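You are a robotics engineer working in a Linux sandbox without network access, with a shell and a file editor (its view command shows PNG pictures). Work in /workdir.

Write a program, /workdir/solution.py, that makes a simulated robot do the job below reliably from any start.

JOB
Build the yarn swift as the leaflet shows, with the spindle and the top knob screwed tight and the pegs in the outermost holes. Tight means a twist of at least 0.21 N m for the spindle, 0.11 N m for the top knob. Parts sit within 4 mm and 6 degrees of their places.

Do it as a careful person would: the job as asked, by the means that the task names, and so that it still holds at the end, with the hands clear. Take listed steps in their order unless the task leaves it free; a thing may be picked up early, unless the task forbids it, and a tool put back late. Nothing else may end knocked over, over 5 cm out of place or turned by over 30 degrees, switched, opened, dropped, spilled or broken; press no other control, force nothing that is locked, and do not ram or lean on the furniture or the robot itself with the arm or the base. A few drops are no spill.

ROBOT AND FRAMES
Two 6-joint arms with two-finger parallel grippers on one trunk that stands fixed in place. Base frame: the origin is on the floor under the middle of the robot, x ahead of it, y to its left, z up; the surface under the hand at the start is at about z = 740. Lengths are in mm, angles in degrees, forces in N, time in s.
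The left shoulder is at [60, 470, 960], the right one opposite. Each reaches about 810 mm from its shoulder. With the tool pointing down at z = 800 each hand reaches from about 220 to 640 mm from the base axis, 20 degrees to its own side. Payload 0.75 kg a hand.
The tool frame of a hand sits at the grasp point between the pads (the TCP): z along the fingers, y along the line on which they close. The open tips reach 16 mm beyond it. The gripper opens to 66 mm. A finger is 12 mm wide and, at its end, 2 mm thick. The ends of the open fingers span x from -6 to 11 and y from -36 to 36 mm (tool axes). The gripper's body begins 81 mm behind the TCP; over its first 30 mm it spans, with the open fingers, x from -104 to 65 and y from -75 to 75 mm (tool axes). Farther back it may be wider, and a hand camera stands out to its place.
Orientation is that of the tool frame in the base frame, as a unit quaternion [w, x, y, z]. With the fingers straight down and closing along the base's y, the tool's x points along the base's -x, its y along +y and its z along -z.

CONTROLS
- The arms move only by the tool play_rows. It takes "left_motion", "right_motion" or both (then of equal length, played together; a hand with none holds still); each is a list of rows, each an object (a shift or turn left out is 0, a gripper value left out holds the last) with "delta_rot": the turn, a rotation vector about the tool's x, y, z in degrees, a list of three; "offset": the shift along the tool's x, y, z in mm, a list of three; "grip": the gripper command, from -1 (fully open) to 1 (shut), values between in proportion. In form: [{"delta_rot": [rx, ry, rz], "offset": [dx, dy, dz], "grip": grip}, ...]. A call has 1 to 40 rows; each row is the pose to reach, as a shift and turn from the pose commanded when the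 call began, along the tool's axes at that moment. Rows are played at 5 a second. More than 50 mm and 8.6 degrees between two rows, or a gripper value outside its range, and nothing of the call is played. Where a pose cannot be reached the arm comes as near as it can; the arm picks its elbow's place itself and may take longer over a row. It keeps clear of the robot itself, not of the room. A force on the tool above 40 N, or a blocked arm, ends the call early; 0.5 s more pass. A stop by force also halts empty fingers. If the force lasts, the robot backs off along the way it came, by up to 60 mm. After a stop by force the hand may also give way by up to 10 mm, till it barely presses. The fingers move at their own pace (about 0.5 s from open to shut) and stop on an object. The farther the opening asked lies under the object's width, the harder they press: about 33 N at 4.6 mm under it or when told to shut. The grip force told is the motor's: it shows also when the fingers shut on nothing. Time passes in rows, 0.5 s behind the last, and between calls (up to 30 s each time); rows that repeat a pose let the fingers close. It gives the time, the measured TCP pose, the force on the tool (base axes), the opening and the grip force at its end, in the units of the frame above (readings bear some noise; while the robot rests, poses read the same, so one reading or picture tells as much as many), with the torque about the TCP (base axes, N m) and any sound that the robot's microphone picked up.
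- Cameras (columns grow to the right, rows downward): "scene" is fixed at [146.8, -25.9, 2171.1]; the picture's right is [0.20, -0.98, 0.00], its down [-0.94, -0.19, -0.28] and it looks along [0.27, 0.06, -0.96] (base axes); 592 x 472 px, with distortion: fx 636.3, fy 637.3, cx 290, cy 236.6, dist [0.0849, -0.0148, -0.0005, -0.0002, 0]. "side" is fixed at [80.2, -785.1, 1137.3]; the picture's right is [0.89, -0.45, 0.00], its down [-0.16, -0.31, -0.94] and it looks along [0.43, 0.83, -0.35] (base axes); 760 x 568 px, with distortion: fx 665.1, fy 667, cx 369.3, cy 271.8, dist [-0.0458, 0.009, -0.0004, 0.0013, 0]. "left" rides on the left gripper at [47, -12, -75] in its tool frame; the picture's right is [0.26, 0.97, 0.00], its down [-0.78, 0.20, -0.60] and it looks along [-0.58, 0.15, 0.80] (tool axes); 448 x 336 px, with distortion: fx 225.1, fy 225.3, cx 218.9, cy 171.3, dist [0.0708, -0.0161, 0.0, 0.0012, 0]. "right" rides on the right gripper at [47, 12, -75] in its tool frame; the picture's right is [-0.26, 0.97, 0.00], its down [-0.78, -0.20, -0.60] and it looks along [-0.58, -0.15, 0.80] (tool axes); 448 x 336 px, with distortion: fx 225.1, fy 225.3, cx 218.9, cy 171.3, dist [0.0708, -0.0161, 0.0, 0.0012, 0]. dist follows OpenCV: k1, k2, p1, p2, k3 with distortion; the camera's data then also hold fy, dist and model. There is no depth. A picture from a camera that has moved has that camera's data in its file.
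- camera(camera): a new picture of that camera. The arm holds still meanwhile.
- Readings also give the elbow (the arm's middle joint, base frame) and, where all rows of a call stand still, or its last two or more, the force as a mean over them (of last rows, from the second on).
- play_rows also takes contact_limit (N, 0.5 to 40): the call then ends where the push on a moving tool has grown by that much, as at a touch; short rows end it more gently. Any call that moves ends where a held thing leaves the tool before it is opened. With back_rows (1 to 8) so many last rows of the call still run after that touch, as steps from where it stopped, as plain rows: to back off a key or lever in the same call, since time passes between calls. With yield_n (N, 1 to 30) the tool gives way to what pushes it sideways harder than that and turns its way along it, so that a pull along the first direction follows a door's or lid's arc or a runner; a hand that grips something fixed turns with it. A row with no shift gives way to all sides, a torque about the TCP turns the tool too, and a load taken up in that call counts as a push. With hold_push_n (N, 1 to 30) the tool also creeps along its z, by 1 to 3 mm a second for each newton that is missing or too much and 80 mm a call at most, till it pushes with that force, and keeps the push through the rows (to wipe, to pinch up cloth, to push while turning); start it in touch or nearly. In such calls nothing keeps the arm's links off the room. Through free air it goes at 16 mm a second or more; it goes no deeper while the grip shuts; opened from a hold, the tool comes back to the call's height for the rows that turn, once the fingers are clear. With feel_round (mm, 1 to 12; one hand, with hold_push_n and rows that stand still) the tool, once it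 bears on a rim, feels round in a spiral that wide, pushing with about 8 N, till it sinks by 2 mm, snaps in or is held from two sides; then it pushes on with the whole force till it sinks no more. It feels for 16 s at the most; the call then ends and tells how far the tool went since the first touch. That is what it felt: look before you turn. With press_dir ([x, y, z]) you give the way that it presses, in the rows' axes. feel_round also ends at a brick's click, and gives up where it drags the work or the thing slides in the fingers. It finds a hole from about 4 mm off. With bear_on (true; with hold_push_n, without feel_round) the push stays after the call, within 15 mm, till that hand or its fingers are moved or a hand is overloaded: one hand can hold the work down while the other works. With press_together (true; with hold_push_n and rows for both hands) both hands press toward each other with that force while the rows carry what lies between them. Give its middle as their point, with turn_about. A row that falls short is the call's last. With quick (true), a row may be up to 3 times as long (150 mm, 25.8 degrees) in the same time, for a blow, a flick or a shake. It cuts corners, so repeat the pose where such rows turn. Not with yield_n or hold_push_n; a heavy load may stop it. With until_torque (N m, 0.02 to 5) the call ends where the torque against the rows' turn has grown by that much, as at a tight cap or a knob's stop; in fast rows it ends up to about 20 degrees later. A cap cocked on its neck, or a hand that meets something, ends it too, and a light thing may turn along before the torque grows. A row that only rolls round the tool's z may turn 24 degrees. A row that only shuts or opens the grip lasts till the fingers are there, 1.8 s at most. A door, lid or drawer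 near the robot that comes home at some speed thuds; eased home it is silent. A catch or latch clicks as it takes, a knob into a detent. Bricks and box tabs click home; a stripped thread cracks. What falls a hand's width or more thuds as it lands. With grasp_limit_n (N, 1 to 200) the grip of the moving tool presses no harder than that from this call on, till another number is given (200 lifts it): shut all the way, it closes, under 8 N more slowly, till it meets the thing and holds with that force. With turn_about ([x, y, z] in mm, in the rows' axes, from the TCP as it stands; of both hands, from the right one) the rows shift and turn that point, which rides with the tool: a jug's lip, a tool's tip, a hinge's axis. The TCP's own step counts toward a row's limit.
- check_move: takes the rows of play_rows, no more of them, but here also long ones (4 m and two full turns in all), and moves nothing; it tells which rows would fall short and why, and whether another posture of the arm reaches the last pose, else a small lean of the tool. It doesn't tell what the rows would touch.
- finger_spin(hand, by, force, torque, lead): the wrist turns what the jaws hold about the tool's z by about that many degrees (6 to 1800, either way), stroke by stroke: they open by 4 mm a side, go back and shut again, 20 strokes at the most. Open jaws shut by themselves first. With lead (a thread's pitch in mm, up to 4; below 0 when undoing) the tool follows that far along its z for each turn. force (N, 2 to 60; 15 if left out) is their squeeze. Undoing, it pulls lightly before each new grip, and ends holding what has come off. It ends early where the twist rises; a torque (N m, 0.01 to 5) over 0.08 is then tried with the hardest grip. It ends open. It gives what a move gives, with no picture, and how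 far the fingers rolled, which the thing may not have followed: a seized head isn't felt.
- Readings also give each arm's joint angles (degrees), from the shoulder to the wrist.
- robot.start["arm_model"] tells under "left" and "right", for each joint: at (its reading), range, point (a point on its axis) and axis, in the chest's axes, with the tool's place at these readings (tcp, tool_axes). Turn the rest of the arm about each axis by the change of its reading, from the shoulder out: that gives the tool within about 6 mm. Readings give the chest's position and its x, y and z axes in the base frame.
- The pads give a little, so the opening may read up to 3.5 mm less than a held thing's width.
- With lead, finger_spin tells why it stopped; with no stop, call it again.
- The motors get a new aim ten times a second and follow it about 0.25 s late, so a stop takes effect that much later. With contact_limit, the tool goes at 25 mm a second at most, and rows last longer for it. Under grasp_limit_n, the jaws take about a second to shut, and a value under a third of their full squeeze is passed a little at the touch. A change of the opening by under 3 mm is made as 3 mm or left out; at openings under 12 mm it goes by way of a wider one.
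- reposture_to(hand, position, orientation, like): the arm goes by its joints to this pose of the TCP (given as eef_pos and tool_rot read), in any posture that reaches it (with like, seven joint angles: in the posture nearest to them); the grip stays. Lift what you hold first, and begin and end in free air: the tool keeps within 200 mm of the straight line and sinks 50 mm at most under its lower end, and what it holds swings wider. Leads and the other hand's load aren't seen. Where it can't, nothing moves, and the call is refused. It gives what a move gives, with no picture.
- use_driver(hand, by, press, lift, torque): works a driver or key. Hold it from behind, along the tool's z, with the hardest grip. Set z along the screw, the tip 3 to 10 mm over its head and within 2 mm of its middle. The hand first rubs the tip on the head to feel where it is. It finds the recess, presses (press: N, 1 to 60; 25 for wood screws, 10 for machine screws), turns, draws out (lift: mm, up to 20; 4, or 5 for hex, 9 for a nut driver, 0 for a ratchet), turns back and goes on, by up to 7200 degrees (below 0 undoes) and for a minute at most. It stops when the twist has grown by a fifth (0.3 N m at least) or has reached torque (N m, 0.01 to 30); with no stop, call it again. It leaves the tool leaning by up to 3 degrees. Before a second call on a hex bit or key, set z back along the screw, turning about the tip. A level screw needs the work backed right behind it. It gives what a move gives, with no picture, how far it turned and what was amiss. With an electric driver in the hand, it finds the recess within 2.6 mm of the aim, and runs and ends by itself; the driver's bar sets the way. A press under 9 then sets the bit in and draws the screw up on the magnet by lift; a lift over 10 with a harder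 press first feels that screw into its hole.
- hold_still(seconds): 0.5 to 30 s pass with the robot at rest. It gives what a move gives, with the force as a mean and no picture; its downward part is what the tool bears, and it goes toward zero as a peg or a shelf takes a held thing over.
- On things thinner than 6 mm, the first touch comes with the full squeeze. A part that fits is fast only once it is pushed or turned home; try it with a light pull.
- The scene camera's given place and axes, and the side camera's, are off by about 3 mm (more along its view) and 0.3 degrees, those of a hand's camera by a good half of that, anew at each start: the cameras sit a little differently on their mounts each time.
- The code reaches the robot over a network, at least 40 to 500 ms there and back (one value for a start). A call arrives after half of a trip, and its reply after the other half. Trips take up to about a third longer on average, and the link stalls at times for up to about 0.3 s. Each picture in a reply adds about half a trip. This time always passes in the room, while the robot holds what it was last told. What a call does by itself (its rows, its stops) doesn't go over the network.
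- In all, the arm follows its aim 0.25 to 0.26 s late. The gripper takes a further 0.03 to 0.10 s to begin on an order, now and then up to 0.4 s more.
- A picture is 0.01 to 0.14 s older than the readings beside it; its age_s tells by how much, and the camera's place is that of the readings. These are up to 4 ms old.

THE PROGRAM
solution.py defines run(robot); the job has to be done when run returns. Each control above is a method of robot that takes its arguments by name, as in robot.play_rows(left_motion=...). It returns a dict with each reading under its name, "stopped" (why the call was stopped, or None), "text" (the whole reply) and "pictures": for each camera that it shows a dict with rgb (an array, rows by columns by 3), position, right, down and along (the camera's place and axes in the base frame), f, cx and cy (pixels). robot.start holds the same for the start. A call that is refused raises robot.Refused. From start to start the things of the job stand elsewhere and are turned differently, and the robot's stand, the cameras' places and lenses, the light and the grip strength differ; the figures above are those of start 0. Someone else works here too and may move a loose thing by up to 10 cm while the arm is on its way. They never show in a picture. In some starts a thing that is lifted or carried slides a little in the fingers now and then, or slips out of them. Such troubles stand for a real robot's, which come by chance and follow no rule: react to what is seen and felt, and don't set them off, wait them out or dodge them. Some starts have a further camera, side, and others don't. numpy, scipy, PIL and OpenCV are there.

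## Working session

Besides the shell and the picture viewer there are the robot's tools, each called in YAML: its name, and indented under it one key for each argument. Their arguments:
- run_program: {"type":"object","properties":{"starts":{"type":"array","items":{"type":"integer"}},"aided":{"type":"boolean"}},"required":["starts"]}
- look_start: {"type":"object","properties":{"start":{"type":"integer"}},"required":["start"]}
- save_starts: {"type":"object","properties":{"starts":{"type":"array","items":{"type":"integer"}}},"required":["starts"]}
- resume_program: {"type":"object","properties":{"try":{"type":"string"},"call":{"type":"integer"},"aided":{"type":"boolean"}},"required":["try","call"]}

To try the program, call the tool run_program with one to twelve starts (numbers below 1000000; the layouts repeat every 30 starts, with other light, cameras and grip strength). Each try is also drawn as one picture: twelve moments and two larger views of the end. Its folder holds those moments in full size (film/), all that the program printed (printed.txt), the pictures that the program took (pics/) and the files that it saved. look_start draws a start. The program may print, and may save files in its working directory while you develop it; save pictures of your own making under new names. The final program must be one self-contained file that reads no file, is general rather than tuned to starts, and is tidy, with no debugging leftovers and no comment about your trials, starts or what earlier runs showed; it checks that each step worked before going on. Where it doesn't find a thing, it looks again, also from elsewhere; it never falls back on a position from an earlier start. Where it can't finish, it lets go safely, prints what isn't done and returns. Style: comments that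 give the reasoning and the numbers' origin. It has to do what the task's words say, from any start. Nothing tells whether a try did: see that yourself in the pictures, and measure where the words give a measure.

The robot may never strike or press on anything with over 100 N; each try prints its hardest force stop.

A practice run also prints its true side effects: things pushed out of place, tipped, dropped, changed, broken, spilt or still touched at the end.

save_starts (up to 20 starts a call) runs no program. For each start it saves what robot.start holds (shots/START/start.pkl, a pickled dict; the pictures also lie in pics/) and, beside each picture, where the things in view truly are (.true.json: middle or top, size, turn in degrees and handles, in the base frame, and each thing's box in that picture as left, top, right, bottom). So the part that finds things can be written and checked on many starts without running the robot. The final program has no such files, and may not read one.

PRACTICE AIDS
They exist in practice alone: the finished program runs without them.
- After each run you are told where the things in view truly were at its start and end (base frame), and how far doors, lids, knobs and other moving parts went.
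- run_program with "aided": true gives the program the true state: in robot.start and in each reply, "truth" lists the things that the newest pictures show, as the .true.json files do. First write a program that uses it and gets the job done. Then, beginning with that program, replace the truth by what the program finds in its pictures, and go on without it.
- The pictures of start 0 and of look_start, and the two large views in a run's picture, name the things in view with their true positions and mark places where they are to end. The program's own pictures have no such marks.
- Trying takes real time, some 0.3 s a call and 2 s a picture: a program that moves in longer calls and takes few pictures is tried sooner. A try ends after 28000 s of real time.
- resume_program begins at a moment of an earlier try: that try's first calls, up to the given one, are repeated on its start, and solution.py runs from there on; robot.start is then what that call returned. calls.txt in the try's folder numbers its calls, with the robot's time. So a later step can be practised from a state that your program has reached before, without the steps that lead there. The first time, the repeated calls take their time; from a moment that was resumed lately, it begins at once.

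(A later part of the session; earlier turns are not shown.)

```bash
cd /workdir; cat src/b_vision.py
```

```text
# ---------------------------------------------------------------- pictures

# Each material's colour over the table's colour in the same picture (which cancels light and colour cast),
# the range that shade and highlight scale it by, and its scatter as a share of its brightness.
PALETTE = [(TABLE, (1.0, 1.0, 1.0), 0.3, 1.5, 0.035),
           (DARK, (0.92, 0.48, 0.34), 0.3, 1.4, 0.06),
           (DARK, (1.15, 0.72, 0.64), 0.8, 1.25, 0.04),       # with a sheen
           (LIGHT, (1.9, 1.45, 1.3), 0.45, 1.35, 0.04),
           (WHITE, (2.05, 1.75, 2.0), 0.5, 1.3, 0.03),
           (BLACK, (0.3, 0.27, 0.28), 0.0, 2.1, 0.04),
           (BLUE, (0.42, 0.56, 1.3), 0.25, 1.5, 0.08),
           (BRASS, (1.25, 0.75, 0.28), 0.3, 1.9, 0.07)]
RIVALS = {LIGHT: [TABLE, DARK]}        # sheen on dark wood looks like light wood in shade
STRAY = 0.002                          # the likelihood of a colour that fits no material
TABLE_GREEN = np.array([118.0, 142.0, 118.0])


def is_green(colours):
    red, green, blue = np.moveaxis(colours.astype(np.float32), -1, 0)
    return (green > 1.06 * red) & (green > 1.02 * blue) & (green > 60) & (blue > 0.65 * green)


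def table_colour(rgb):
    """The colour of the well-lit part of the green table."""
    colours = cv2.blur(rgb, (5, 5))[::3, ::3]
    colours = colours[is_green(colours)]
    if len(colours) < 100:
        return TABLE_GREEN
    return np.median(colours[colours[:, 1] >= np.percentile(colours[:, 1], 40)], 0)


def classify(rgb):
    """For each material, how likely it is to give each pixel's colour."""
    table, colour = table_colour(rgb), cv2.GaussianBlur(rgb.astype(np.float32), (0, 0), 0.6)
    likely = np.zeros((ROBOT + 1,) + rgb.shape[:2], np.float32)
    for material, ratio, dimmest, brightest, scatter in PALETTE:
        typical = (table * ratio).astype(np.float32)
        # Where red is burnt out, the blue channel still tells the shade.
        shade = np.where(colour[..., 0] > 248, colour[..., 2] / typical[2], colour @ typical / (typical @ typical))
        shade = np.clip(shade, dimmest, brightest)
        miss = colour - np.minimum(shade[..., None] * typical, 255)
        spread = 2.5 + scatter * shade * norm(typical)
        likely[material] += (1 + (miss * miss).sum(-1) / spread ** 2 / 4) ** -3 / (20 * scatter) ** 2
    likely[ROBOT] = likely[BLACK]
    # Steel mirrors its surroundings: it is whatever has no colour of its own.
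    likely[STEEL] = likely[WHITE] + likely[BLACK] + STRAY
    return likely


def sample(image, pixels):
    pixels = pixels.astype(np.float32)
    return cv2.remap(image, pixels[..., 0], pixels[..., 1], cv2.INTER_LINEAR, borderMode=cv2.BORDER_REPLICATE)


def camera_pose(picture):
    u, _, v = np.linalg.svd(np.array([picture["right"], picture["down"], picture["along"]], float).T)
    return pose(picture["position"], u @ v)


class View:
    """A picture, its lens, and the frame of the camera that took it."""

    def __init__(self, picture, camera):
        self.camera, self.rgb = camera, np.ascontiguousarray(picture["rgb"])
        self.focal = np.array([picture["f"], picture.get("fy", picture["f"])])
        self.centre = np.array([picture["cx"], picture["cy"]])
        self.dist = np.array(picture.get("dist", np.zeros(5)), float)
        self.size = np.array(self.rgb.shape[1::-1])
        self.colour = self.rgb.astype(np.float32)
        self.grey, self.likely = self.colour.mean(2), classify(self.rgb)

    def chance(self, materials, rivals):
        """For each pixel, the chance that it shows one of the materials rather than a rival or something stray."""
        own = self.likely[list(materials)].sum(0)
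        return own / (own + self.likely[list(rivals)].sum(0) + STRAY)

    def pixel(self, points):
        """Pixels of points given in the camera's frame."""
        x, y = np.moveaxis(points[..., :2] / np.maximum(points[..., 2:], 1e-3), -1, 0)
        k1, k2, p1, p2, k3 = self.dist
        r2 = np.minimum(x * x + y * y, 2.2)        # the lens polynomial holds only inside the picture
        gain = 1 + r2 * (k1 + r2 * (k2 + r2 * k3))
        return np.stack([x * gain + 2 * p1 * x * y + p2 * (r2 + 2 * x * x),
                         y * gain + 2 * p2 * x * y + p1 * (r2 + 2 * y * y)], -1) * self.focal + self.centre

    def project(self, points):
        return self.pixel(apply(inverse(self.camera.pose), points))

    def shows(self, pixels):
        return ((pixels > 3) & (pixels < self.size - 4)).all(-1)

    def mask(self, items):
        """The pixels that posed solids cover."""
        image, to_camera = np.zeros(self.rgb.shape[:2], np.uint8), inverse(self.camera.pose)
        share = np.linspace(0, 1, 12)[:, None, None]
        for solid, T in items:
            corners = apply(to_camera @ T, solid.corners)
            points = (corners[solid.edges[:, 0]] * share + corners[solid.edges[:, 1]] * (1 - share)).reshape(-1, 3)
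            points = points[points[:, 2] > 5]
            if len(points) > 2:
                cv2.fillConvexPoly(image, cv2.convexHull(np.round(self.pixel(points)).astype(np.int32)), 1)
        return image


def first_hits(items, rays):
    """For rays from the camera, the index of the first solid that each meets, or -1."""
    depth, hit, directions = np.full(len(rays), np.inf), np.full(len(rays), -1), unit(rays)
    for i, (solid, T) in enumerate(items):
        mid = apply(T, solid.mid)
        near = mid @ mid - solid.radius ** 2
        k = np.nonzero(directions @ mid > math.sqrt(near))[0] if near > 0 else np.arange(len(rays))
        if len(k):
            normals = solid.normals @ T[:3, :3].T
            slope = rays[k] @ normals.T
            reach = (normals @ T[:3, 3] - solid.offsets) / np.where(np.abs(slope) < 1e-12, 1e-12, slope)
            enter = np.where(slope <= -1e-12, reach, 0).max(1)
            met = (enter < np.where(slope > -1e-12, reach, np.inf).min(1)) & (enter < depth[k])
            depth[k[met]], hit[k[met]] = enter[met], i
    return hit


class Outline:
    """Points 4 px apart on the visible edges at which a thing meets another material or its top meets its side."""

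    def __init__(self, view, things, screens):
        camera = view.camera.pose
        to_camera = inverse(camera)
        items = [(s, to_camera @ T) for thing in things for s, T in thing.items()]
        owners = np.array([i for i, thing in enumerate(things) for _ in thing.solids])
        pieces = []
        for i, (solid, T) in enumerate(items):
            if solid.traced:
                faces = solid.edges[:, 2:]
                facing = (solid.normals @ inverse(T)[:3, 3] + solid.offsets > 0)[faces]
                rise = (solid.normals @ (camera @ T)[2, :3])[faces]
                top, sharp = (rise > 0.7) & facing, (solid.normals[faces].prod(1).sum(1) < 0.5)
                crease = facing.all(1) & top.any(1) & sharp & (solid.material not in (HOLE, ROBOT, STEEL))
                k = crease | (facing[:, 0] != facing[:, 1])
                corners = apply(T, solid.corners)
                # A point on the inner side of each edge: the solid's middle, or for a crease that of its top.
                top_normal = solid.normals[faces[np.arange(len(faces)), top.argmax(1)]]
                mid = solid.corners.mean(0) - crease[:, None] * top_normal * (
                    (solid.corners.mean(0) - solid.corners[solid.edges[:, 0]]) * top_normal).sum(1)[:, None]
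                pieces.append((corners[solid.edges[k, 0]], corners[solid.edges[k, 1]], np.full(k.sum(), i),
                               apply(T, mid[k]), crease[k], ~top.any(1)[k], rise[k].min(1) < -0.7))
        items += [(s, to_camera @ T) for s, T in screens]
        pieces = list(map(np.concatenate, zip(*pieces)))
        ahead = np.maximum(pieces[0][:, 2], pieces[1][:, 2]) > 16
        a, b, source, mid, crease, flank, bottom = (piece[ahead] for piece in pieces)
        for end, other in ((a, b), (b, a)):            # cut the edges off 15 mm before the lens
            k = end[:, 2] < 15
            end[k] += (other[k] - end[k]) * ((15 - end[k, 2]) / (other[k, 2] - end[k, 2]))[:, None]
        length = np.linalg.norm(a[:, :2] / a[:, 2:] - b[:, :2] / b[:, 2:], axis=1) * view.focal[0] / 4
        count = np.where(length > 0.08, np.ceil(length), 0).astype(int)
        edge = np.repeat(np.arange(len(count)), count)
        along = (np.arange(len(edge)) - np.repeat(np.cumsum(count) - count, count) + 0.5) / count[edge]
        along = along * a[edge, 2] / (along * a[edge, 2] + (1 - along) * b[edge, 2])
        points = a[edge] + (b[edge] - a[edge]) * along[:, None]
        k = view.shows(view.pixel(points))
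        points, edge = points[k], edge[k]
        # Rays just inside and outside the edge tell whether it can be seen, and against what.
        outward = unit(np.cross(a[edge], b[edge]))
        outward *= -np.sign((outward * mid[edge]).sum(1))[:, None] * points[:, 2:] / view.focal[0]
        rays = np.vstack([points + px * outward for px in (-0.7, 1.0, 2.5)])
        hits = first_hits(items, rays / rays[:, 2:]).reshape(3, -1)
        materials = np.array([s.material for s, _ in items] + [TABLE])
        inner, outer = materials[source[edge]], materials[hits[1]]
        k = ((hits[0] == source[edge]) & (outer == materials[hits[2]]) & (outer != ROBOT)
             & np.where(crease[edge], hits[2] == source[edge], inner != outer) & ~((inner == ROBOT) & (outer == BLACK)))
        points, edge, outward, self.inner, self.outer = points[k], edge[k], outward[k], inner[k], outer[k]
        self.pixels = view.pixel(points)
        normals = unit(view.pixel(points + 0.01 * unit(b[edge] - a[edge])) - self.pixels) @ [[0, -1], [1, 0]]
        self.normals = normals * np.sign((normals * (view.pixel(points + outward) - self.pixels)).sum(1))[:, None]
        gain = np.stack([((view.pixel(points + 0.01 * axis) - self.pixels) * self.normals).sum(1) * 100
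                         for axis in np.eye(3)], 1) @ camera[:3, :3].T
        # How far each point moves across its edge, in px, for a twist about the base frame's origin.
        self.lever = np.c_[gain, np.radians(np.cross(apply(camera, points), gain))]
        self.owner, self.flank = owners[source[edge]], flank[edge]
        # Contact shadows blur a thing's lower edges, and light may leave a crease faint: both count less.
        self.share = (length / np.maximum(count, 1) * np.where(bottom, 0.3, np.where(crease, 0.7, 1)))[edge]

    def inside(self, view, pixels):
        """For a row of pixels at each point, the chance that they lie on the edge's inner side."""
        chance = np.zeros(pixels.shape[:2], np.float32)
        for material, rival, flank in set(zip(self.inner, self.outer, self.flank)):
            k = (self.inner == material) & (self.outer == rival) & (self.flank == flank)
            if material in (HOLE, rival):
                grey = sample(view.grey, pixels[k])
                dim = np.clip((0.87 - grey / (np.percentile(grey, 80, axis=1)[:, None] + 1)) / 0.3, 0, 1)
                chance[k] = dim if material == HOLE else (1 - dim) * sample(view.chance([material], [TABLE]), pixels[k])
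            else:
                # A side in shade loses its colour.
                shades = {DARK, BLACK} if flank and rival not in (DARK, BLACK) and material != BLACK else set()
                chance[k] = sample(view.chance({material} | shades, [rival]), pixels[k])
        return chance

    def best_shift(self, view, chosen, reach):
        """The shift in the picture that lays the chosen points best on their edges, and its score."""
        steps = np.arange(-reach, reach + 1, 2.0)
        shifts = np.stack(np.meshgrid(steps, steps), -1).reshape(-1, 2)
        inner, outer = (self.inside(view, (self.pixels + px * self.normals)[:, None] + shifts) for px in (-2.5, 2.5))
        score = (self.share * chosen * (self.inner != HOLE)) @ (inner * (1 - outer))
        score /= 1 + 0.3 * (shifts ** 2).sum(1) / reach ** 2
        return shifts[score.argmax()], score.max()

    def measure(self, view, reach):
        """How far outward, within `reach` px, the picture has each edge, and how clear it is (0 to 1)."""
        steps = np.arange(-reach - 3, reach + 3.01, 0.5)
        pixels = self.pixels[:, None] + self.normals[:, None] * steps[None, :, None]
        along = 0.8 * (self.normals @ [[0, -1], [1, 0]])[:, None]
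        colour = (sample(view.colour, pixels + along) + sample(view.colour, pixels - along)) / 2
        chance, n, rows = self.inside(view, pixels), len(steps) - 12, np.arange(len(pixels))
        inner, outer = (sum(chance[:, first + i:first + i + n] for i in range(5)) / 5 for first in (0, 8))
        match, steps = inner * (1 - outer), steps[6:6 + n]
        slope = np.linalg.norm(colour[:, 7:7 + n] - colour[:, 5:5 + n], axis=2)
        best = (match * np.sqrt(slope) / (1 + (steps / reach) ** 2)).argmax(1)
        # The middle of the colour's change, 2 px to either side, places the edge to a fraction of a pixel.
        profile = np.stack([colour[rows, best + i] for i in range(2, 11)], 1)
        change = profile[:, -1] - profile[:, 0]
        rise = np.maximum((np.diff(profile, axis=1) * change[:, None]).sum(2), 0) ** 2
        offset = steps[best] + rise @ (np.arange(8) * 0.5 - 1.75) / (rise.sum(1) + 1e-9)
        contrast = np.linalg.norm(change, axis=1)
        return offset, np.clip((match[rows, best] - 0.15) / 0.4, 0, 1) * np.clip((contrast - 6) / 20, 0, 1)


class Plan:
    """A picture redrawn as a plan of a part of the table, to search it for shapes."""

    def __init__(self, view, low, high, screens, cell):
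        self.view, self.cell = view, cell
        xs, ys = (np.arange(a, b, cell) for a, b in zip(low, high))
        self.cells = np.stack(np.meshgrid(xs, ys, indexing="ij"), -1)
        self.open = 1 - cv2.dilate(view.mask(screens), np.ones((3, 3))).astype(np.float32)

    def layer(self, image, height):
        """The image as it falls on a level plane, and which of its cells are in view."""
        points = np.dstack([self.cells, np.full(self.cells.shape[:2], TABLE_Z + height)])
        pixels = self.view.project(points)
        seen = (sample(self.open, pixels) * self.view.shows(pixels)).astype(np.float32)
        return sample(image, pixels) * seen, seen

    def patches(self, image, least, bridge=1):
        """Outlines of the patches, of `least` mm^2 or more, where an image is over a half; gaps of `bridge` cells close."""
        mask = (self.layer(image.astype(np.float32), 0)[0] > 0.5).astype(np.uint8)
        mask = cv2.morphologyEx(mask, cv2.MORPH_CLOSE, np.ones((bridge, bridge)))
        mask = cv2.morphologyEx(mask, cv2.MORPH_OPEN, np.ones((bridge + 2, bridge + 2)))
        return [self.cells[line[:, 0, 1], line[:, 0, 0]].astype(np.float32)
                for line in cv2.findContours(mask, cv2.RETR_EXTERNAL, cv2.CHAIN_APPROX_SIMPLE)[0]
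                if cv2.contourArea(line) * self.cell ** 2 >= least]

    def search(self, solids, rest, period, count):
        """The best poses, with scores up to 1, for solids that lie on the table in the attitude `rest`."""
        solids = [s for s in solids if s.traced and s.material != HOLE]
        corners = [apply(rest, s.corners) for s in solids]
        extent = max(np.linalg.norm(c[:, :2], axis=1).max() for c in corners)
        half = int((extent + 16) / self.cell) + 2
        height = 0.75 * max(c[:, 2].max() for c in corners)
        materials = {s.material for s in solids}
        layers = {m: self.layer(self.view.chance([m], RIVALS.get(m, [TABLE])), height)[0] for m in materials}
        table, seen = self.layer(self.view.chance([TABLE], [BLACK]), height)
        best, best_yaw = np.zeros(seen.shape), np.zeros(seen.shape)
        discs = [cv2.getStructuringElement(cv2.MORPH_ELLIPSE, (2 * round(r / self.cell) + 1,) * 2) for r in (5, 14)]

        def means(kernel, *images):
            # Hidden cells count as a weak vote against, so that a half hidden part still scores.
            sums = [cv2.filter2D(image, -1, kernel, borderType=cv2.BORDER_CONSTANT) for image in (seen, *images)]
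            return [total / (0.8 * sums[0] + 0.2 * kernel.sum()) for total in sums[1:]]

        # The step in yaw moves the shape's ends by 10 mm.
        for yaw in np.linspace(0, period, int(math.radians(period) * extent / 10) + 1, endpoint=False):
            masks = {m: np.zeros((2 * half + 1,) * 2, np.float32) for m in materials}
            for solid, points in zip(solids, corners):
                cells = apply(spin(yaw), points)[:, 1::-1] / self.cell + half
                cv2.fillConvexPoly(masks[solid.material], cv2.convexHull(np.round(cells * 16).astype(np.int32)), 1, 8, 4)
            near, far = (cv2.dilate(sum(masks.values()), disc) > 0 for disc in discs)
            around, *spilt = means((far & ~near).astype(np.float32), table, *layers.values())
            contrasts = [np.maximum(means(masks[m], layers[m])[0] - outside, 0) for m, outside in zip(layers, spilt)]
            score = np.prod(contrasts, 0) ** (1 / len(contrasts)) * np.clip(around / 0.4, 0, 1)
            best_yaw[score > best] = yaw
            best = np.maximum(best, score)
        found = []
        for _ in range(count):
            i, j = np.unravel_index(best.argmax(), best.shape)
            found.append((best[i, j], pose([*self.cells[i, j], TABLE_Z]) @ spin(best_yaw[i, j]) @ rest))
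            best[np.linalg.norm(self.cells - self.cells[i, j], axis=2) < max(22, extent / 2)] = 0
        return found
```

```bash
cd /workdir; cat src/c_world.py src/d_arm.py
```

```text
# ---------------------------------------------------------------- what is known

class Belief:
    """One Kalman filter over every uncertain pose: parts, cameras and the arms' own errors."""

    def __init__(self):
        self.cov, self.frames = np.zeros((0, 0)), []

    def enter(self, frame, sigma):
        n = len(self.cov)
        self.cov = np.pad(self.cov, (0, len(sigma)))
        frame.belief, frame.slot = self, slice(n, n + len(sigma))
        self.frames.append(frame)
        frame.forget(sigma)

    def fit(self, view, things, screens, reaches, sought=(), search=0):
        """Lay the things' outlines on the picture's edges and update all frames by what that takes.

        The `sought` things are first looked for up to `search` px away. Each thing learns how much of
        its outline should show (`expected`), how much of that was found within 1.3 px (`seen`), and
        whether its holes are missing (`blank`), as they are where a bar has slid along itself.
        """
        # Blur and shade bias a thing's edges all alike: in this picture it may seem 0.3 px shifted or swollen.
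        n, m = len(self.cov), len(self.cov) + 3 * len(things)
        prior = np.eye(m) / 0.3 ** 2
        prior[:n, :n] = np.linalg.inv(self.cov + 1e-8 * np.eye(n))
        total, trusted = np.zeros(m), np.ones(len(things))
        for thing in things:
            thing.seen, thing.expected, thing.blank = 0.0, 0.0, False
        for reach in ([None] if search else []) + list(reaches):
            outline = Outline(view, things, screens)
            if not len(outline.owner):
                return
            if reach is None:
                weight = np.array([thing in sought for thing in things])[outline.owner]
                offset = outline.normals @ outline.best_shift(view, weight, search)[0]
            else:
                offset, weight = outline.measure(view, reach)
            rows, camera = np.zeros((len(offset), m)), view.camera.twists()
            for i in set(outline.owner):
                k = outline.owner == i
                rows[k, :n] = outline.lever[k] @ (things[i].twists() - camera)
                rows[k, n + 3 * i:n + 3 * i + 3] = np.c_[outline.normals[k], outline.inner[k] != HOLE]
            # Neighbouring points err alike, so each counts as if good to 1 px; strays are weighted down.
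            weight, step = weight * outline.share, np.zeros(m)
            for scale in (1.0, 0.5, 0.3, 0.2):
                miss = offset - rows @ step
                w = weight * trusted[outline.owner] / (1 + (miss / max(0.6, scale * (reach or 100))) ** 2) ** 2
                information = prior + rows.T @ (rows * w[:, None])
                step = np.linalg.solve(information, rows.T @ (w * offset) - prior @ total)
            total[:n] += step[:n]
            for frame in self.frames:
                frame.correct(step[frame.slot])
            close = weight * (np.abs(offset - rows @ step) < 1.3)
            for i, thing in enumerate(things):
                k = outline.owner == i
                holes = k & (outline.inner == HOLE)
                # Steel mirrors the table, so it is no surprise if one of its edges is missed.
                missed = (outline.share - close) * np.where((outline.inner == STEEL) | (outline.outer == STEEL), 0.3, 1)
                thing.seen, thing.expected = close[k].sum(), (close + missed)[k].sum()
                thing.blank = close[holes].sum() < 0.25 * (outline.share[holes].sum() - 3)
                if reach and reach <= 5 and thing.support < 0.25:
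                    trusted[i] = 0         # it is not where it was thought to be and must not pull the rest
        cov = np.linalg.inv(information)[:n, :n]
        self.cov = (cov + cov.T) / 2

    def save(self):
        return self.cov.copy(), [(frame, frame.parent, frame.state.copy(), frame.known) for frame in self.frames]

    def restore(self, saved):
        self.cov = saved[0].copy()
        for frame, parent, state, known in saved[1]:
            frame.parent, frame.state, frame.known = parent, state.copy(), known


class Frame:
    """A pose relative to a parent frame; its errors are shifts and turns along the parent's axes."""
    mid, known = np.zeros(3), False

    def __init__(self, belief, parent, state, sigma):
        self.parent, self.state = parent, state
        belief.enter(self, sigma)

    @property
    def pose(self):
        return self.parent.pose @ self.state if self.parent else self.state

    @property
    def place(self):
        return self.pose[:3, 3]

    @property
    def centre(self):
        return apply(self.pose, self.mid)

    def forget(self, sigma):
        self.belief.cov[self.slot] = self.belief.cov[:, self.slot] = 0
        self.doubt(sigma)

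    def doubt(self, sigma):
        self.belief.cov[self.slot, self.slot] += np.diag(np.square(sigma))

    def attach(self, parent, world_pose, sigma):
        self.parent, self.state = parent, inverse(parent.pose) @ world_pose if parent else world_pose
        self.forget(sigma)

    def correct(self, step):
        self.state = nudge(self.state, step, apply(self.state, self.mid))

    def twists(self):
        """The twist about the base frame's origin that each error in the filter gives this frame."""
        result = self.parent.twists() if self.parent else np.zeros((6, len(self.belief.cov)))
        axes = self.parent.pose[:3, :3].T if self.parent else np.eye(3)
        result[:, self.slot] = np.hstack([shifts(axes), turns(axes, self.centre)])
        return result


def shifts(axes):
    return np.vstack([np.transpose(axes), np.zeros((3, len(axes)))])


def turns(axes, points):
    return np.vstack([np.radians(np.cross(points, axes)).T, np.transpose(axes)])


class Thing(Frame):
    def __init__(self, belief, kind, solids=None):
        super().__init__(belief, None, np.eye(4), np.zeros(6))
        self.kind, self.solids = kind, solids or SHAPES[kind]
        corners = np.vstack([s.corners for s in self.solids])
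        self.mid = (corners.min(0) + corners.max(0)) / 2
        self.reach = np.linalg.norm(corners - self.mid, axis=1).max()
        self.seen, self.expected, self.blank = 0.0, 0.0, False
        self.seated = self.tight = False

    @property
    def support(self):
        return self.seen / (self.expected + 1e-9)

    @property
    def root(self):
        return self.parent.root if isinstance(self.parent, Thing) else self

    def items(self, at=None):
        T = self.pose if at is None else at
        return [(solid, T) for solid in self.solids]

    def lay(self, world_pose, doubt):
        """It rests on the table, its place good to `doubt` mm; on its side it may also tip a little."""
        tip = 0.02 if abs(world_pose[2, 2]) > 0.9 else 1.5
        self.attach(None, world_pose, [doubt, doubt, 0.05 + tip / 3, tip, tip, min(math.degrees(doubt / self.reach), 10)])
        self.known = True


# ---------------------------------------------------------------- arms

class Trouble(Exception):
    """A step did not come out as planned."""


JOINTS = [0, 1, 3, 4, 5, 6]           # of the seven readings; the third is a dummy
# Narrower than the joints' ranges: room for the lag, and away from the stretched elbow and straight wrist.
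JOINT_LOW = np.array([-150, -80, 26, -130, 9, -165])
JOINT_HIGH = np.array([150, 68.7, 160, 130, 120, 165])
STIFFNESS = np.array([5, 5, 5, 1, 1, 0.18])       # N m a degree, from force readings against the lag
FULL_OPENING = 66.0
ROW_MM, ROW_DEGREES = 42, 7.6          # a little under the limits between two rows


def read_pose(reply, side):
    w, x, y, z = reply[side + "_tool_rot"]
    return pose(reply[side + "_eef_pos"], Rotation.from_quat([x, y, z, w]).as_matrix())


class Arm(Frame):
    """An arm as its readings and commands have it, and, as a frame, where its tool truly is.

    The two differ by errors that the filter learns from the hand camera: six joint zeros (the tool is
    said to be 2 to 6 degrees off), the shoulder's place and tilt, two link lengths and three joints' sag.
    """
    ERRORS = [1.5, 0.7, 0.7, 3.5, 2.0, 3.5] + [3.0] * 3 + [0.15] * 2 + [1.0] * 2 + [0.1, 0.2, 0.4]

    def __init__(self, belief, start, side):
        super().__init__(belief, None, np.zeros(len(self.ERRORS)), self.ERRORS)
        model = start["arm_model"][side]
        points = np.array(model["point"]) + start["chest position"]
        self.side, self.shoulder, self.sense = side, points[1], round(model["axis"][0][2])
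        upper = points[3] - points[1]
        self.lengths = norm(upper), norm(points[5] - points[3]), norm(np.subtract(model["tcp"], model["point"][5]))
        self.crank = math.degrees(math.atan2(upper @ np.cross(model["axis"][1], UP), upper[2])) - model["at"][1]
        self.read(start)
        self.command = read_pose(start, side)
        # A joint comes to rest short of its command by an offset (sag) and, against its way, by a dead
        # band (friction). These first values, from small steps to and fro, are refined after each move.
        self.lag = np.array([[0, -0.3, 0.1, -0.1, -0.2, 0], [0.28, 0.68, 0.42, 0.17, 0.15, 0.3]]).T
        self.lag_cov = np.tile(np.diag([0.5 ** 2, 0.06 ** 2]), (6, 1, 1))
        # The tool trembles a little about the modelled pose; each picture has its own share of that.
        self.tool = Frame(belief, self, np.eye(4), np.zeros(6))
        self.mount = inverse(self.command) @ camera_pose(start["pictures"][side])
        self.camera = Frame(belief, self.tool, self.mount, [1.7] * 3 + [0.25] * 3)
        self.fingers = {s: Thing(belief, "finger", FINGERS[s]) for s in FINGERS}
        self.held = self.grip = self.origin = None
        self.parked, self.pictures = False, 1

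    def read(self, reply):
        rough = np.array(reply[self.side + "_joint angles"])[JOINTS]
        fine = self.solve(read_pose(reply, self.side))      # the pose is read more finely than the joints
        self.joints = fine if fine is not None and np.abs(fine - rough).max() < 1 else rough
        self.opening = reply[self.side + "_grip_width"]

    def chain(self, q):
        """The tool's pose, and a point and the axis of each joint."""
        turn = rot(UP * self.sense * q[0])
        upper, fore = turn @ rot([0, q[1] + self.crank, 0]), turn @ rot([0, q[1] + q[2], 0])
        roll = fore @ rot(UP * self.sense * q[3])
        axes = roll @ rot([0, q[4], 0]) @ rot(UP * self.sense * q[5])
        elbow = self.shoulder + upper[:, 2] * self.lengths[0]
        wrist = elbow + fore[:, 2] * self.lengths[1]
        return (pose(wrist + axes[:, 2] * self.lengths[2], axes),
                np.array([self.shoulder, self.shoulder, elbow, wrist, wrist, wrist]),
                np.array([UP * self.sense, turn[:, 1], turn[:, 1], fore[:, 2] * self.sense, roll[:, 1],
                          axes[:, 2] * self.sense]))

    def solve(self, T):
        """The joint angles of `chain` for a pose, elbow up, or None where it is out of reach."""
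        upper, fore, hand = self.lengths
        wrist = T[:3, 3] - hand * T[:3, 2] - self.shoulder
        span = norm(wrist)
        if not 50 < span < upper + fore:
            return None
        slope = math.degrees(math.acos(wrist[2] / span))
        first, second = (math.degrees(math.acos((a * a + span * span - b * b) / (2 * a * span)))
                         for a, b in ((upper, fore), (fore, upper)))
        M = (rot(UP * heading(wrist)) @ rot([0, slope + second, 0])).T @ T[:3, :3]
        return np.array([self.sense * heading(wrist), slope - first - self.crank, first + second + self.crank,
                         self.sense * heading(M[:, 2]), tilt(M), self.sense * heading([-M[2, 0], M[2, 1]])])

    def truth(self, q):
        """The tool's true pose at joint readings q, and the twist that each of the arm's errors gives it."""
        T, points, axes = self.chain(q + self.state[:6])
        hinges = turns(axes, points)
        # Sag goes with the moment (N m) of about 10 N at the hand, which is most of the load.
        moments = (np.cross(T[:3, 3] - 100 * T[:3, 2] - points, -UP / 100) * axes).sum(1)
        basis = np.hstack([hinges, shifts(np.eye(3)), turns(np.eye(3)[:2], self.shoulder),
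                           shifts(unit(np.diff(points[1:4], axis=0))), (hinges * moments)[:, [1, 2, 4]]])
        return nudge(T, basis[:, 6:] @ self.state[6:], np.zeros(3)), basis

    @property
    def pose(self):
        return self.truth(self.joints)[0]

    def twists(self):
        result = np.zeros((6, len(self.belief.cov)))
        result[:, self.slot] = self.truth(self.joints)[1]
        return result

    def correct(self, step):
        self.state = self.state + step

    def reach(self, T, spare=-3.0):
        """The joint readings that truly put the tool at T, or None if that is not `spare` degrees within range."""
        aim = T
        for _ in range(2):
            q = self.solve(aim)
            if q is None:
                return None
            aim = aim @ inverse(self.truth(q - self.state[:6])[0]) @ T
        q = self.solve(aim)
        if q is None:
            return None
        q = q - self.state[:6]
        return q if ((q > JOINT_LOW + spare) & (q < JOINT_HIGH - spare)).all() else None

    def pressing(self, q, force):
        """Joint readings past q by as much as makes the soft joints press straight down with a force."""
        T, points, axes = self.chain(q)
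        return q + (np.cross(T[:3, 3] - points, -UP * force / 1000) * axes).sum(1) / STIFFNESS

    def lifted(self, q, height):
        """Joint readings like q with the tool as near to `height` as reach allows, and never lower."""
        T = self.chain(q)[0]
        wrist = T[:3, 3] - self.lengths[2] * T[:3, 2] - self.shoulder
        goal = wrist + UP * max(0, height - T[2, 3])
        longest = max(norm(wrist), sum(self.lengths[:2]) - 25)
        goal[:2] *= min(1, math.sqrt(longest ** 2 - goal[2] ** 2) / norm(goal[:2]))
        return np.clip(self.solve(pose(goal - wrist) @ T), JOINT_LOW, JOINT_HIGH)

    def rows(self, corners, pace):
        """Joint readings from corner to corner at a share of the rows' limits, easing in and out."""
        path = []
        for a, b in zip(corners, corners[1:]):
            poses = [self.chain(a + (b - a) * share)[0] for share in np.linspace(0, 1, 9)]
            mm, degrees = 8 * np.max([apart(A, B) for A, B in zip(poses, poses[1:])], 0)
            count = math.ceil(max(mm / ROW_MM, degrees / ROW_DEGREES) / pace)
            if count:
                speed = np.minimum(np.minimum(np.arange(count + 2), np.arange(count + 2)[::-1]) + 1, 3)
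                path += [a + (b - a) * share for share in np.cumsum(speed) / speed.sum()]
        return path or [corners[-1]]

    def load(self):
        return self.held.items(self.held.state) if self.held else []

    def finger_items(self, T, opening):
        return [(solid, T @ pose([0, side * opening / 2, 0])) for side in FINGERS for solid in FINGERS[side]]

    def hand_items(self, T, opening):
        return self.finger_items(T, opening) + [(solid, T) for solid in HAND_BODY]

    def link_items(self, q):
        _, points, axes = self.chain(q)
        return [(ARM_LINK, pose(a, np.c_[np.cross(axes[1], unit(b - a)), axes[1], unit(b - a)]))
                for a, b in zip(points[1:3], points[2:4])]

    def items(self):
        return self.hand_items(self.pose, self.opening) + self.link_items(self.joints)

    def commands(self, path):
        """Commanded poses for a path of joint readings, with the lag added, and each joint's last way."""
        way, last, poses = np.zeros(6), self.joints, []
        for q in path:
            way, last = np.where(np.abs(q - last) > 0.03, np.sign(q - last), way), q
            poses.append(self.chain(q + self.lag[:, 0] + self.lag[:, 1] * way)[0])
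        return poses, way

    def learn_lag(self, way, travel):
        """Refine each joint's lag from a free move; its offset drifts as the posture changes."""
        commanded = self.solve(self.command)
        if commanded is None or np.abs(commanded - self.joints).max() > 6:
            return self.resync()
        self.lag_cov[:, 0, 0] += 0.05 ** 2 + (0.008 * travel) ** 2
        for i in np.nonzero(way)[0]:
            row = np.array([1, way[i]])
            gain = self.lag_cov[i] @ row / (row @ self.lag_cov[i] @ row + 0.15 ** 2)
            self.lag[i] += gain * (commanded[i] - self.joints[i] - row @ self.lag[i])
            self.lag_cov[i] -= np.outer(gain, row @ self.lag_cov[i])
        self.lag[:, 1] = np.clip(self.lag[:, 1], 0.05, 1.5)

    def resync(self):
        """After a stop, the commanded pose is the measured one."""
        self.command = self.chain(self.joints)[0]
        self.lag_cov[:, 0, 0] += 0.5 ** 2
```

```bash
cd /workdir; cat src/e_cell.py src/f_survey.py
```

```text
# ---------------------------------------------------------------- looking and moving

STILL = np.eye(4)
DECK_ITEMS = [(solid, STILL) for solid in DECK]


def tool_pose(place, yaw, lean=0.0):
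    """The tool with its camera toward `yaw` + 180, its fingers leaning toward `yaw`."""
    return pose(place, rot(UP * yaw) @ rot([0, 180 - lean, 0]))


def grip_for(opening):
    return float(np.clip(1 - 2 * opening / FULL_OPENING, -1, 1))


class Cell:
    """The robot, its cameras and the things on the table."""

    def __init__(self, robot):
        self.robot, self.belief = robot, Belief()
        self.arms = [Arm(self.belief, robot.start, side) for side in ("left", "right")]
        self.left, self.right = self.arms
        self.cameras = {name: Frame(self.belief, None, camera_pose(picture), [3.5] * 3 + [0.3] * 3)
                        for name, picture in robot.start["pictures"].items() if name in ("scene", "side")}
        self.things, self.leaflets, self.clutter = [], [], []

    def other(self, arm):
        return self.right if arm is self.left else self.left

    def call(self, control, **arguments):
        try:
            reply = getattr(self.robot, control)(**arguments)
        except self.robot.Refused as refusal:
            raise Trouble("a call was refused: %s" % refusal)
        if control != "camera":
            for arm in self.arms:
                arm.read(reply)
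        return reply

    def known(self):
        return [thing for thing in self.things if thing.known]

    def view(self, name):
        picture = self.call("camera", camera=name)["pictures"][name]
        if name in self.cameras:
            return View(picture, self.cameras[name])
        arm = self.left if name == "left" else self.right
        # The camera's place, with its mount averaged over all pictures, is a steadier reading of the tool's.
        arm.pictures += 1
        arm.mount = between(arm.mount, inverse(arm.chain(arm.joints)[0]) @ camera_pose(picture), 1 / arm.pictures)
        arm.joints = arm.solve(camera_pose(picture) @ inverse(arm.mount))
        arm.tool.attach(arm, arm.pose, [0.3] * 3 + [0.1] * 3)
        return View(picture, arm.camera)

    def screens(self, view):
        """What can hide a part in a picture."""
        items = DECK_ITEMS + self.leaflets
        for arm in self.arms:
            items += arm.finger_items(arm.tool.pose, arm.opening) if view.camera is arm.camera else arm.items()
        return items

    def play(self, arm, commands, grip=None, **options):
        """Play commanded poses as rows, with more between them where a step is too long; returns the last reply."""
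        poses = []
        for last, T in zip([arm.command] + commands, commands):
            mm, degrees = apart(last, T)
            count = int(max(mm / 48, degrees / 8.4)) + 1
            poses += [between(last, T, i / count) for i in range(1, count)] + [T]
        for i in range(0, len(poses), 40):
            steps = [inverse(arm.command) @ T for T in poses[i:i + 40]]
            rows = [{"offset": D[:3, 3].tolist(), "delta_rot": rotvec(D[:3, :3]).tolist()} for D in steps]
            if grip is not None:
                rows[0]["grip"] = grip
            reply = self.call("play_rows", **{arm.side + "_motion": rows}, **options)
            arm.command = poses[i:i + 40][-1]
            if reply["stopped"]:
                arm.resync()
                break
        return reply

    def follow(self, arm, path, grip=None, free=True, **options):
        """Move along joint readings, one to a row; a move through free air teaches the joints' lag."""
        commands, way = arm.commands(path)
        travel = np.abs(path[-1] - arm.joints)[:5].max()
        reply = self.play(arm, commands, grip, **options)
        if free and not reply["stopped"]:
            arm.learn_lag(way, travel)
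        return reply

    def standing(self, ignore=()):
        """All solids that no hand holds, the robot's arms apart."""
        things = [thing for thing in self.known() if thing not in ignore and all(thing is not a.held for a in self.arms)]
        return DECK_ITEMS + self.leaflets + self.clutter + [item for thing in things for item in thing.items()]

    def room(self, arm, q, opening, load, obstacles, limit, table=True):
        """The clearance of the hand, forearm and load (solids posed in the tool's frame) at joint readings q."""
        T = arm.chain(q + arm.state[:6])[0]
        moving = Bodies(arm.hand_items(T, opening) + arm.link_items(q)[1:] + [(s, T @ at) for s, at in load])
        return moving.gap(obstacles, min(limit, moving.low[:, 2].min() - TABLE_Z) if table else limit)

    def route(self, arm, goal, opening):
        """Joint readings, one to a row, to `goal`: straight in the joints, else by way of raised poses."""
        obstacles, load, margin = Bodies(self.standing() + self.other(arm).items()), arm.load(), 30
        ends = [max(1.0, self.room(arm, q, opening, load, obstacles, margin)) for q in (arm.joints, goal)]
        best = (-np.inf, None)
        for height in (0, 60, 130, 200, 270):
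            corners = [arm.joints] + [arm.lifted(q, TABLE_Z + 100 + height) for q in (arm.joints, goal) if height] + [goal]
            path = arm.rows(corners, 0.6 if load else 1.0)
            places = np.array([arm.chain(q)[0][:3, 3] for q in [arm.joints] + path])
            # Near its ends a path may come as close to things as the ends themselves do.
            need = np.min([0.7 * end + 0.15 * np.linalg.norm(places[1:] - place, axis=1)
                           for end, place in zip(ends, places[[0, -1]])], 0).clip(0, margin)
            worst = min(self.room(arm, q, opening, load, obstacles, margin) / n for q, n in zip(path, need))
            if worst >= 1:
                return path
            best = max(best, (worst, path), key=first)
        if best[0] < 0.4:
            raise Trouble("no clear way for the %s hand" % arm.side)
        return best[1]

    def travel(self, arm, T, opening=None):
        goal = arm.reach(T)
        if goal is None:
            raise Trouble("a pose is out of the %s hand's reach" % arm.side)
        path = self.route(arm, goal, max(arm.opening, opening or 0))
        arm.parked = False
        self.expect_free(self.follow(arm, path, grip_for(opening) if opening else None))

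    def expect_free(self, reply):
        if reply["stopped"]:
            raise Trouble("a move was stopped: %s" % reply["stopped"])

    def line(self, arm, T, step):
        """Joint readings that take the tool straight to T, `step` mm to a row."""
        start = arm.pose
        mm, degrees = apart(start, T)
        count = int(max(mm / step, degrees / 5)) + 1
        path = [arm.reach(between(start, T, (i + 1) / count)) for i in range(count)]
        if any(q is None for q in path):
            raise Trouble("a line leaves the %s hand's reach" % arm.side)
        return path

    def glide(self, arm, T, step=15, within=None, free=True):
        """Move straight to T and, if asked, correct what friction has left till it is `within` so many mm."""
        for _ in range(4):
            self.expect_free(self.follow(arm, self.line(arm, T, step), free=free))
            mm, degrees = apart(arm.pose, T)
            if within is None or max(mm, degrees) < within:
                break

    def press(self, arm, force):
        """Bear straight down with a force; with none, the joints are left slack within their friction."""
        self.expect_free(self.follow(arm, [arm.pressing(arm.joints, force)], free=False))

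    def park(self, arm):
        """Draw the arm in beside its shoulder, out of the cameras' and the other arm's way."""
        if not arm.parked:
            outward = np.sign(arm.shoulder[1])
            self.travel(arm, tool_pose(arm.shoulder + [210, outward * 170, 110], outward * 39))
            arm.parked = True


# ---------------------------------------------------------------- finding the parts

def resting(kind, turn):
    """A shape turned by a rotation vector and set down with its middle over the origin."""
    corners = np.vstack([solid.corners for solid in SHAPES[kind]]) @ rot(turn).T
    return pose(-(corners.min(0) + corners.max(0) * [1, 1, 0]) / [2, 2, 1], rot(turn))


# How each kind may rest, the usual way first, and after how many degrees of yaw it looks the same again.
ATTITUDES = {kind: [(STILL, 180)] for kind in BARS + ("peg block",)}
ATTITUDES.update({"spindle block": [(STILL, 90)], "washer": [(STILL, 1)], "knob": [(STILL, 1)],
                  "spacer": [(STILL, 1), (resting("spacer", [0, 90, 0]), 180)],
                  "spindle": [(resting("spindle", [0, 90, 0]), 360)], "peg": [(resting("peg", [0, 88, 0]), 360)]})
# Views from a hand high over the table: the arm's swing toward the middle, the distance out, the hand's
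# turn and its lean. They differ enough to tell the arm's errors apart.
OUTLOOKS = ((35, 300, 0, 0), (50, 380, 55, 0), (60, 450, -65, 0), (40, 470, 130, 10),
            (20, 350, 45, -15), (65, 340, -20, 15), (45, 400, 0, -20))


def support(things):
    """The share of some things' outlines that the last fit found; a few points alone prove nothing."""
    return sum(thing.seen for thing in things) / max(8, sum(thing.expected for thing in things))


class Table(Cell):
    """The cell with its parts, and the ways to find them."""

    def __init__(self, robot):
        super().__init__(robot)
        # Large things come first: what is found hides its place from the later searches.
        kinds = ("peg block", "spindle block", "light arm", "dark arm", "foot bar", "base bar",
                 "spindle", "washer", "washer", "spacer", "knob", "peg", "peg", "peg", "peg")
        self.things = [Thing(self.belief, kind) for kind in kinds]
        self.part = {thing.kind: thing for thing in self.things}
        self.washers, self.pegs = ([t for t in self.things if t.kind == kind] for kind in ("washer", "peg"))
        self.base, self.dark = self.part["base bar"], self.part["dark arm"]
        self.low = self.high = None

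    def family(self, thing):
        """A thing and all that is set on it."""
        return [thing] + [kin for t in self.things if t.parent is thing for kin in self.family(t)]

    def hidden(self, view, but=()):
        return self.screens(view) + [item for thing in self.known() if thing not in but for item in thing.items()]

    def measure_table(self, view):
        """The extent of the green top, as far as the picture shows it."""
        plan = Plan(view, (100, -1000), (1200, 1000), self.screens(view), 5)
        green, seen = plan.layer(is_green(view.colour) * view.chance([TABLE], [WHITE, BLACK]), 0)
        # Its edges run along the base's axes: a row or column of the plan is on it if a sixth of it is green.
        rows, columns = (np.nonzero(green.sum(axis) > seen.sum(axis) / 6 + 3)[0] for axis in (1, 0))
        if not len(rows) or not len(columns):
            raise Trouble("the table is not seen")
        self.low, self.high = plan.cells[rows[0], columns[0]], plan.cells[rows[-1], columns[-1]]

    def find_leaflets(self, view):
        """A leaflet is a large white patch; the long side of it that faces the robot is its lower edge."""
        self.leaflets = []
        plan = Plan(view, self.low, self.high, self.hidden(view), 3)
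        for patch in plan.patches(view.chance([WHITE, LIGHT], [TABLE]), 110 ** 2, 5):
            corners = cv2.approxPolyDP(cv2.convexHull(patch), 8, True)[:, 0].astype(float)
            sides = [sorted(side, key=lambda p: p[1]) for side in zip(corners, np.roll(corners, 1, 0))]
            sides = [(a, b) for a, b in sides if b[1] - a[1] > max(60, 2 * abs(b[0] - a[0]))]
            if sides:
                a, b = min(sides, key=lambda side: side[0][0] + side[1][0] - 0.5 * norm(side[1] - side[0]))
                wedge = Solid([(x, y, z) for x, z in LEAFLET for y in (-12, norm(b - a) + 12)], WHITE, False)
                self.leaflets.append((wedge, pose([*a, TABLE_Z]) @ spin(heading(b - a) - 90)))

    def find_clutter(self, view):
        """Whatever else is on the table. One picture tells no height: anything but a small ring counts as tall."""
        plan, self.clutter = Plan(view, self.low + 8, self.high - 8, self.hidden(view), 3), []
        for patch in plan.patches(view.chance([DARK, LIGHT, WHITE, BRASS, BLUE], [TABLE, BLACK]), 22 ** 2):
            size = cv2.minAreaRect(patch)[1]
            if min(size) > 15:
                height = 190 if max(size) > 52 else 20
                corners = [(x, y, TABLE_Z + z) for x, y in cv2.boxPoints(cv2.minAreaRect(patch)) for z in (0, height)]
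                self.clutter.append((Solid(corners, TABLE, False), STILL))

    def suppose(self, thing, T):
        """Take a thing, with all that is set on it, to rest at T within 10 mm. The pegs come in their block."""
        thing.lay(T, 10)
        if thing.kind == "peg block":
            for peg, x in zip(self.pegs, BLOCK_PEGS):
                if peg.parent is thing:
                    peg.attach(thing, T @ pose([x, 0, 8]), [0.4, 0.4, 0.1, 0.5, 0.5, 0])
        for kin in self.family(thing):
            kin.known = True

    def find(self, view, thing, attitudes, low=-np.inf, high=np.inf):
        """Search a picture for a thing, by its colour and then its edges, wherever no known thing is."""
        low, high = np.maximum(low, self.low), np.minimum(high, self.high)
        screens = self.hidden(view, self.family(thing))
        plan = Plan(view, low, high, screens, 4.0 if thing.reach > 90 else 2.0)
        best, saved, notes = (0.22, None), self.belief.save(), []
        for rest, period in attitudes:
            # From above, a knob's head hides its boss.
            for score, T in plan.search(thing.solids[thing.kind == "knob":], rest, period, 3):
                if score > best[0]:
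                    self.suppose(thing, T)
                    self.belief.fit(view, self.family(thing), screens, (6, 4, 3, 3))
                    best = max(best, (score * thing.support, self.belief.save()), key=first)
                    notes.append((round(float(score), 2), round(float(thing.support), 2), thing.place[:2].round()))  # DEV
                    self.belief.restore(saved)
        LOG("find", thing.kind, bool(best[1]), notes)
        if best[1]:
            self.belief.restore(best[1])
        return thing.known

    def shown(self, view):
        """The known things of which a picture may show something."""
        camera = inverse(view.camera.pose)
        corner = math.atan(norm(view.size / 2 / view.focal)) + 0.1

        def in_view(thing):
            mid = apply(camera, thing.centre)
            return norm(mid) < thing.reach or math.acos(mid[2] / norm(mid)) < corner + math.asin(thing.reach / norm(mid))

        return [thing for thing in self.known() if in_view(thing)]

    def explain(self, view, groups, guesses=(), search=0, enough=0.6):
        """Fit a picture so that it shows each group of things; returns the least support, or 0 with nothing changed.

        The fit starts from the belief and then from each guess (frames and their states) till it shows
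        `enough` of every group's outline. With `search`, the first group may be so many pixels off.
        """
        screens, saved, best = self.screens(view), self.belief.save(), (-np.inf, 0, None)
        for guess in [{}, *guesses]:
            for frame, state in guess.items():
                frame.state = state
            things = list(dict.fromkeys(self.shown(view) + sum(groups, [])))
            self.belief.fit(view, things, screens, (7, 5, 3, 3), groups[0], search)
            least = min(map(support, groups))
            # A lone bar's straight edges fit anywhere along it; only its holes place it.
            if any(len(group) == 1 and group[0].kind in BARS and group[0].blank for group in groups):
                least /= 2.5
            LOG("explain", [(g[0].kind, round(sum(t.seen for t in g)), round(sum(t.expected for t in g)), "blank" * int(g[0].blank)) for g in groups])
            if least > 0.4:
                evidence = sum(thing.seen - 0.3 * thing.expected for group in groups for thing in group)
                best = max(best, (evidence, least, self.belief.save()), key=first)
            self.belief.restore(saved)
            if best[1] >= enough:
                break
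        self.belief.restore(best[2] or saved)
        SHOW(view, things, screens)
        return best[1]

    def outlooks(self, arm):
        """Pictures of the table from a hand, one after another."""
        inward = -np.sign(arm.shoulder[1])
        self.park(self.other(arm))
        for swing, out, turn, lean in OUTLOOKS:
            place = arm.shoulder + bearing(inward * swing) * out + UP * 50
            self.travel(arm, tool_pose(place, inward * (swing + turn), lean), FULL_OPENING)
            yield self.view(arm.side)

    def calibrate(self, arm):
        """Learn an arm's errors from its camera's pictures of the things that the scene camera has placed."""
        good = 0
        for view in self.outlooks(arm):
            things, screens, saved = self.shown(view), self.screens(view), self.belief.save()
            # Six degrees of error are 24 px, and a roll moves the picture's corners as much again.
            for roll in (0, -4, 4) if good == 0 else (0,):
                arm.state[5] += roll
                self.belief.fit(view, things, screens, (14, 10, 7, 5, 3, 3), things, 36 if good < 2 else 16)
                LOG("calibrate", arm.side, roll, round(sum(t.seen for t in things)), round(sum(t.expected for t in things)), arm.state[:9])
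                if sum(thing.seen for thing in things) > 40 and support(things) > 0.55:
                    good += 1
                    break
                self.belief.restore(saved)
            SHOW(view, things, screens)
            if good == 4:
                break
        if good < 2:
            raise Trouble("the %s hand's camera does not show the parts as expected" % arm.side)

    def overview(self):
        for arm in self.arms:
            self.park(arm)
        return self.view("scene")

    def survey(self):
        view = self.overview()
        self.measure_table(view)
        for peg in self.pegs:
            peg.parent = self.part["peg block"]
        for thing in self.things:
            if thing.kind == "spindle":
                self.find_leaflets(view)       # before the small parts, which its figures could pass for
            if not thing.known and not thing.parent:
                self.find(view, thing, ATTITUDES[thing.kind][:1])
        self.find_clutter(view)
        SHOW(view, self.known(), self.screens(view))
        for arm in (self.right, self.left):
            self.calibrate(arm)

    def lose(self, thing):
        """A thing is not where it was thought to be."""
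        thing.attach(None, thing.pose, np.zeros(6))
        thing.seated = thing.seated and len(self.family(thing)) > 1
        thing.tight = False
        for kin in self.family(thing):
            kin.known = False

    def upper_cross(self):
        """The bars that show best where the swift's axis is, the lower of them first."""
        return [t for t in self.family(self.dark if self.dark.seated else self.base) if t.kind in BARS]

    def turned(self, frame, most, step):
        """Guesses in which a frame is turned about its own axis, the smallest turns first."""
        return [{frame: frame.state @ spin(sign * a)} for a in range(step, most + 1, step) for sign in (1, -1)]

    def find_swift(self, view):
        """Follow the swift, which may have been pushed by up to 100 mm (50 px) and whose arms turn freely."""
        cross = self.upper_cross()
        self.base.doubt([60, 60, 0, 0, 0, 5])
        cross[0].doubt([0, 0, 0, 0, 0, 5])
        if not self.explain(view, [cross], self.turned(cross[0], 90, 6), 54):
            raise Trouble("the swift is not seen")
        if cross[0] is not self.base:
            feet = [self.base, self.part["foot bar"]]
            self.explain(view, [feet, cross], [{self.base: self.base.state @ spin(a), self.dark: spin(-a) @ self.dark.state}
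                                               for a in sorted(range(-42, 43, 6), key=abs)])

    def refind(self, view, thing):
        """Search near where a thing last was, then everywhere."""
        attitudes, place = ATTITUDES[thing.kind], thing.centre[:2]
        near = place[0] > 0 and self.find(view, thing, attitudes, place - thing.reach - 130, place + thing.reach + 130)
        return near or self.find(view, thing, attitudes)

    def review(self):
        """Check everything against a picture from above, and find again what has been moved or dropped."""
        view = self.overview()
        saved, built = self.belief.save(), self.part["foot bar"].seated
        for thing in self.known():
            if not thing.parent:
                thing.doubt([1.5, 1.5, 0, 0, 0, 0.5])
        self.belief.fit(view, self.known(), self.screens(view), (3, 3, 3))
        SHOW(view, self.known(), self.screens(view))
        LOG("review", [(t.kind, round(t.seen), round(t.expected)) for t in self.known() if t.support < 0.6])
        doubtful = [thing for thing in self.known() if thing.expected > 4 and thing.support < 0.5]
        self.belief.restore(saved)             # the same picture again and again would only feign certainty
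        for thing in doubtful:
            if not thing.parent and not (thing is self.base and built):
                self.lose(thing)
        if built and set(doubtful) & set(self.upper_cross()):
            self.find_swift(view)
        for thing in self.things:
            if not thing.known and not thing.parent:
                self.refind(view, thing)
        self.find_clutter(view)

    def seek(self, thing):
        """Look from elsewhere for a thing that the scene camera does not show."""
        sides = (self.view(name) for name in self.cameras if name != "scene")
        for view in itertools.chain(sides, *map(self.outlooks, self.arms)):
            self.belief.fit(view, self.shown(view), self.screens(view), (7, 5, 3, 3))
            if self.refind(view, thing):
                return
        raise Trouble("the %s is nowhere to be seen" % thing.kind)
```

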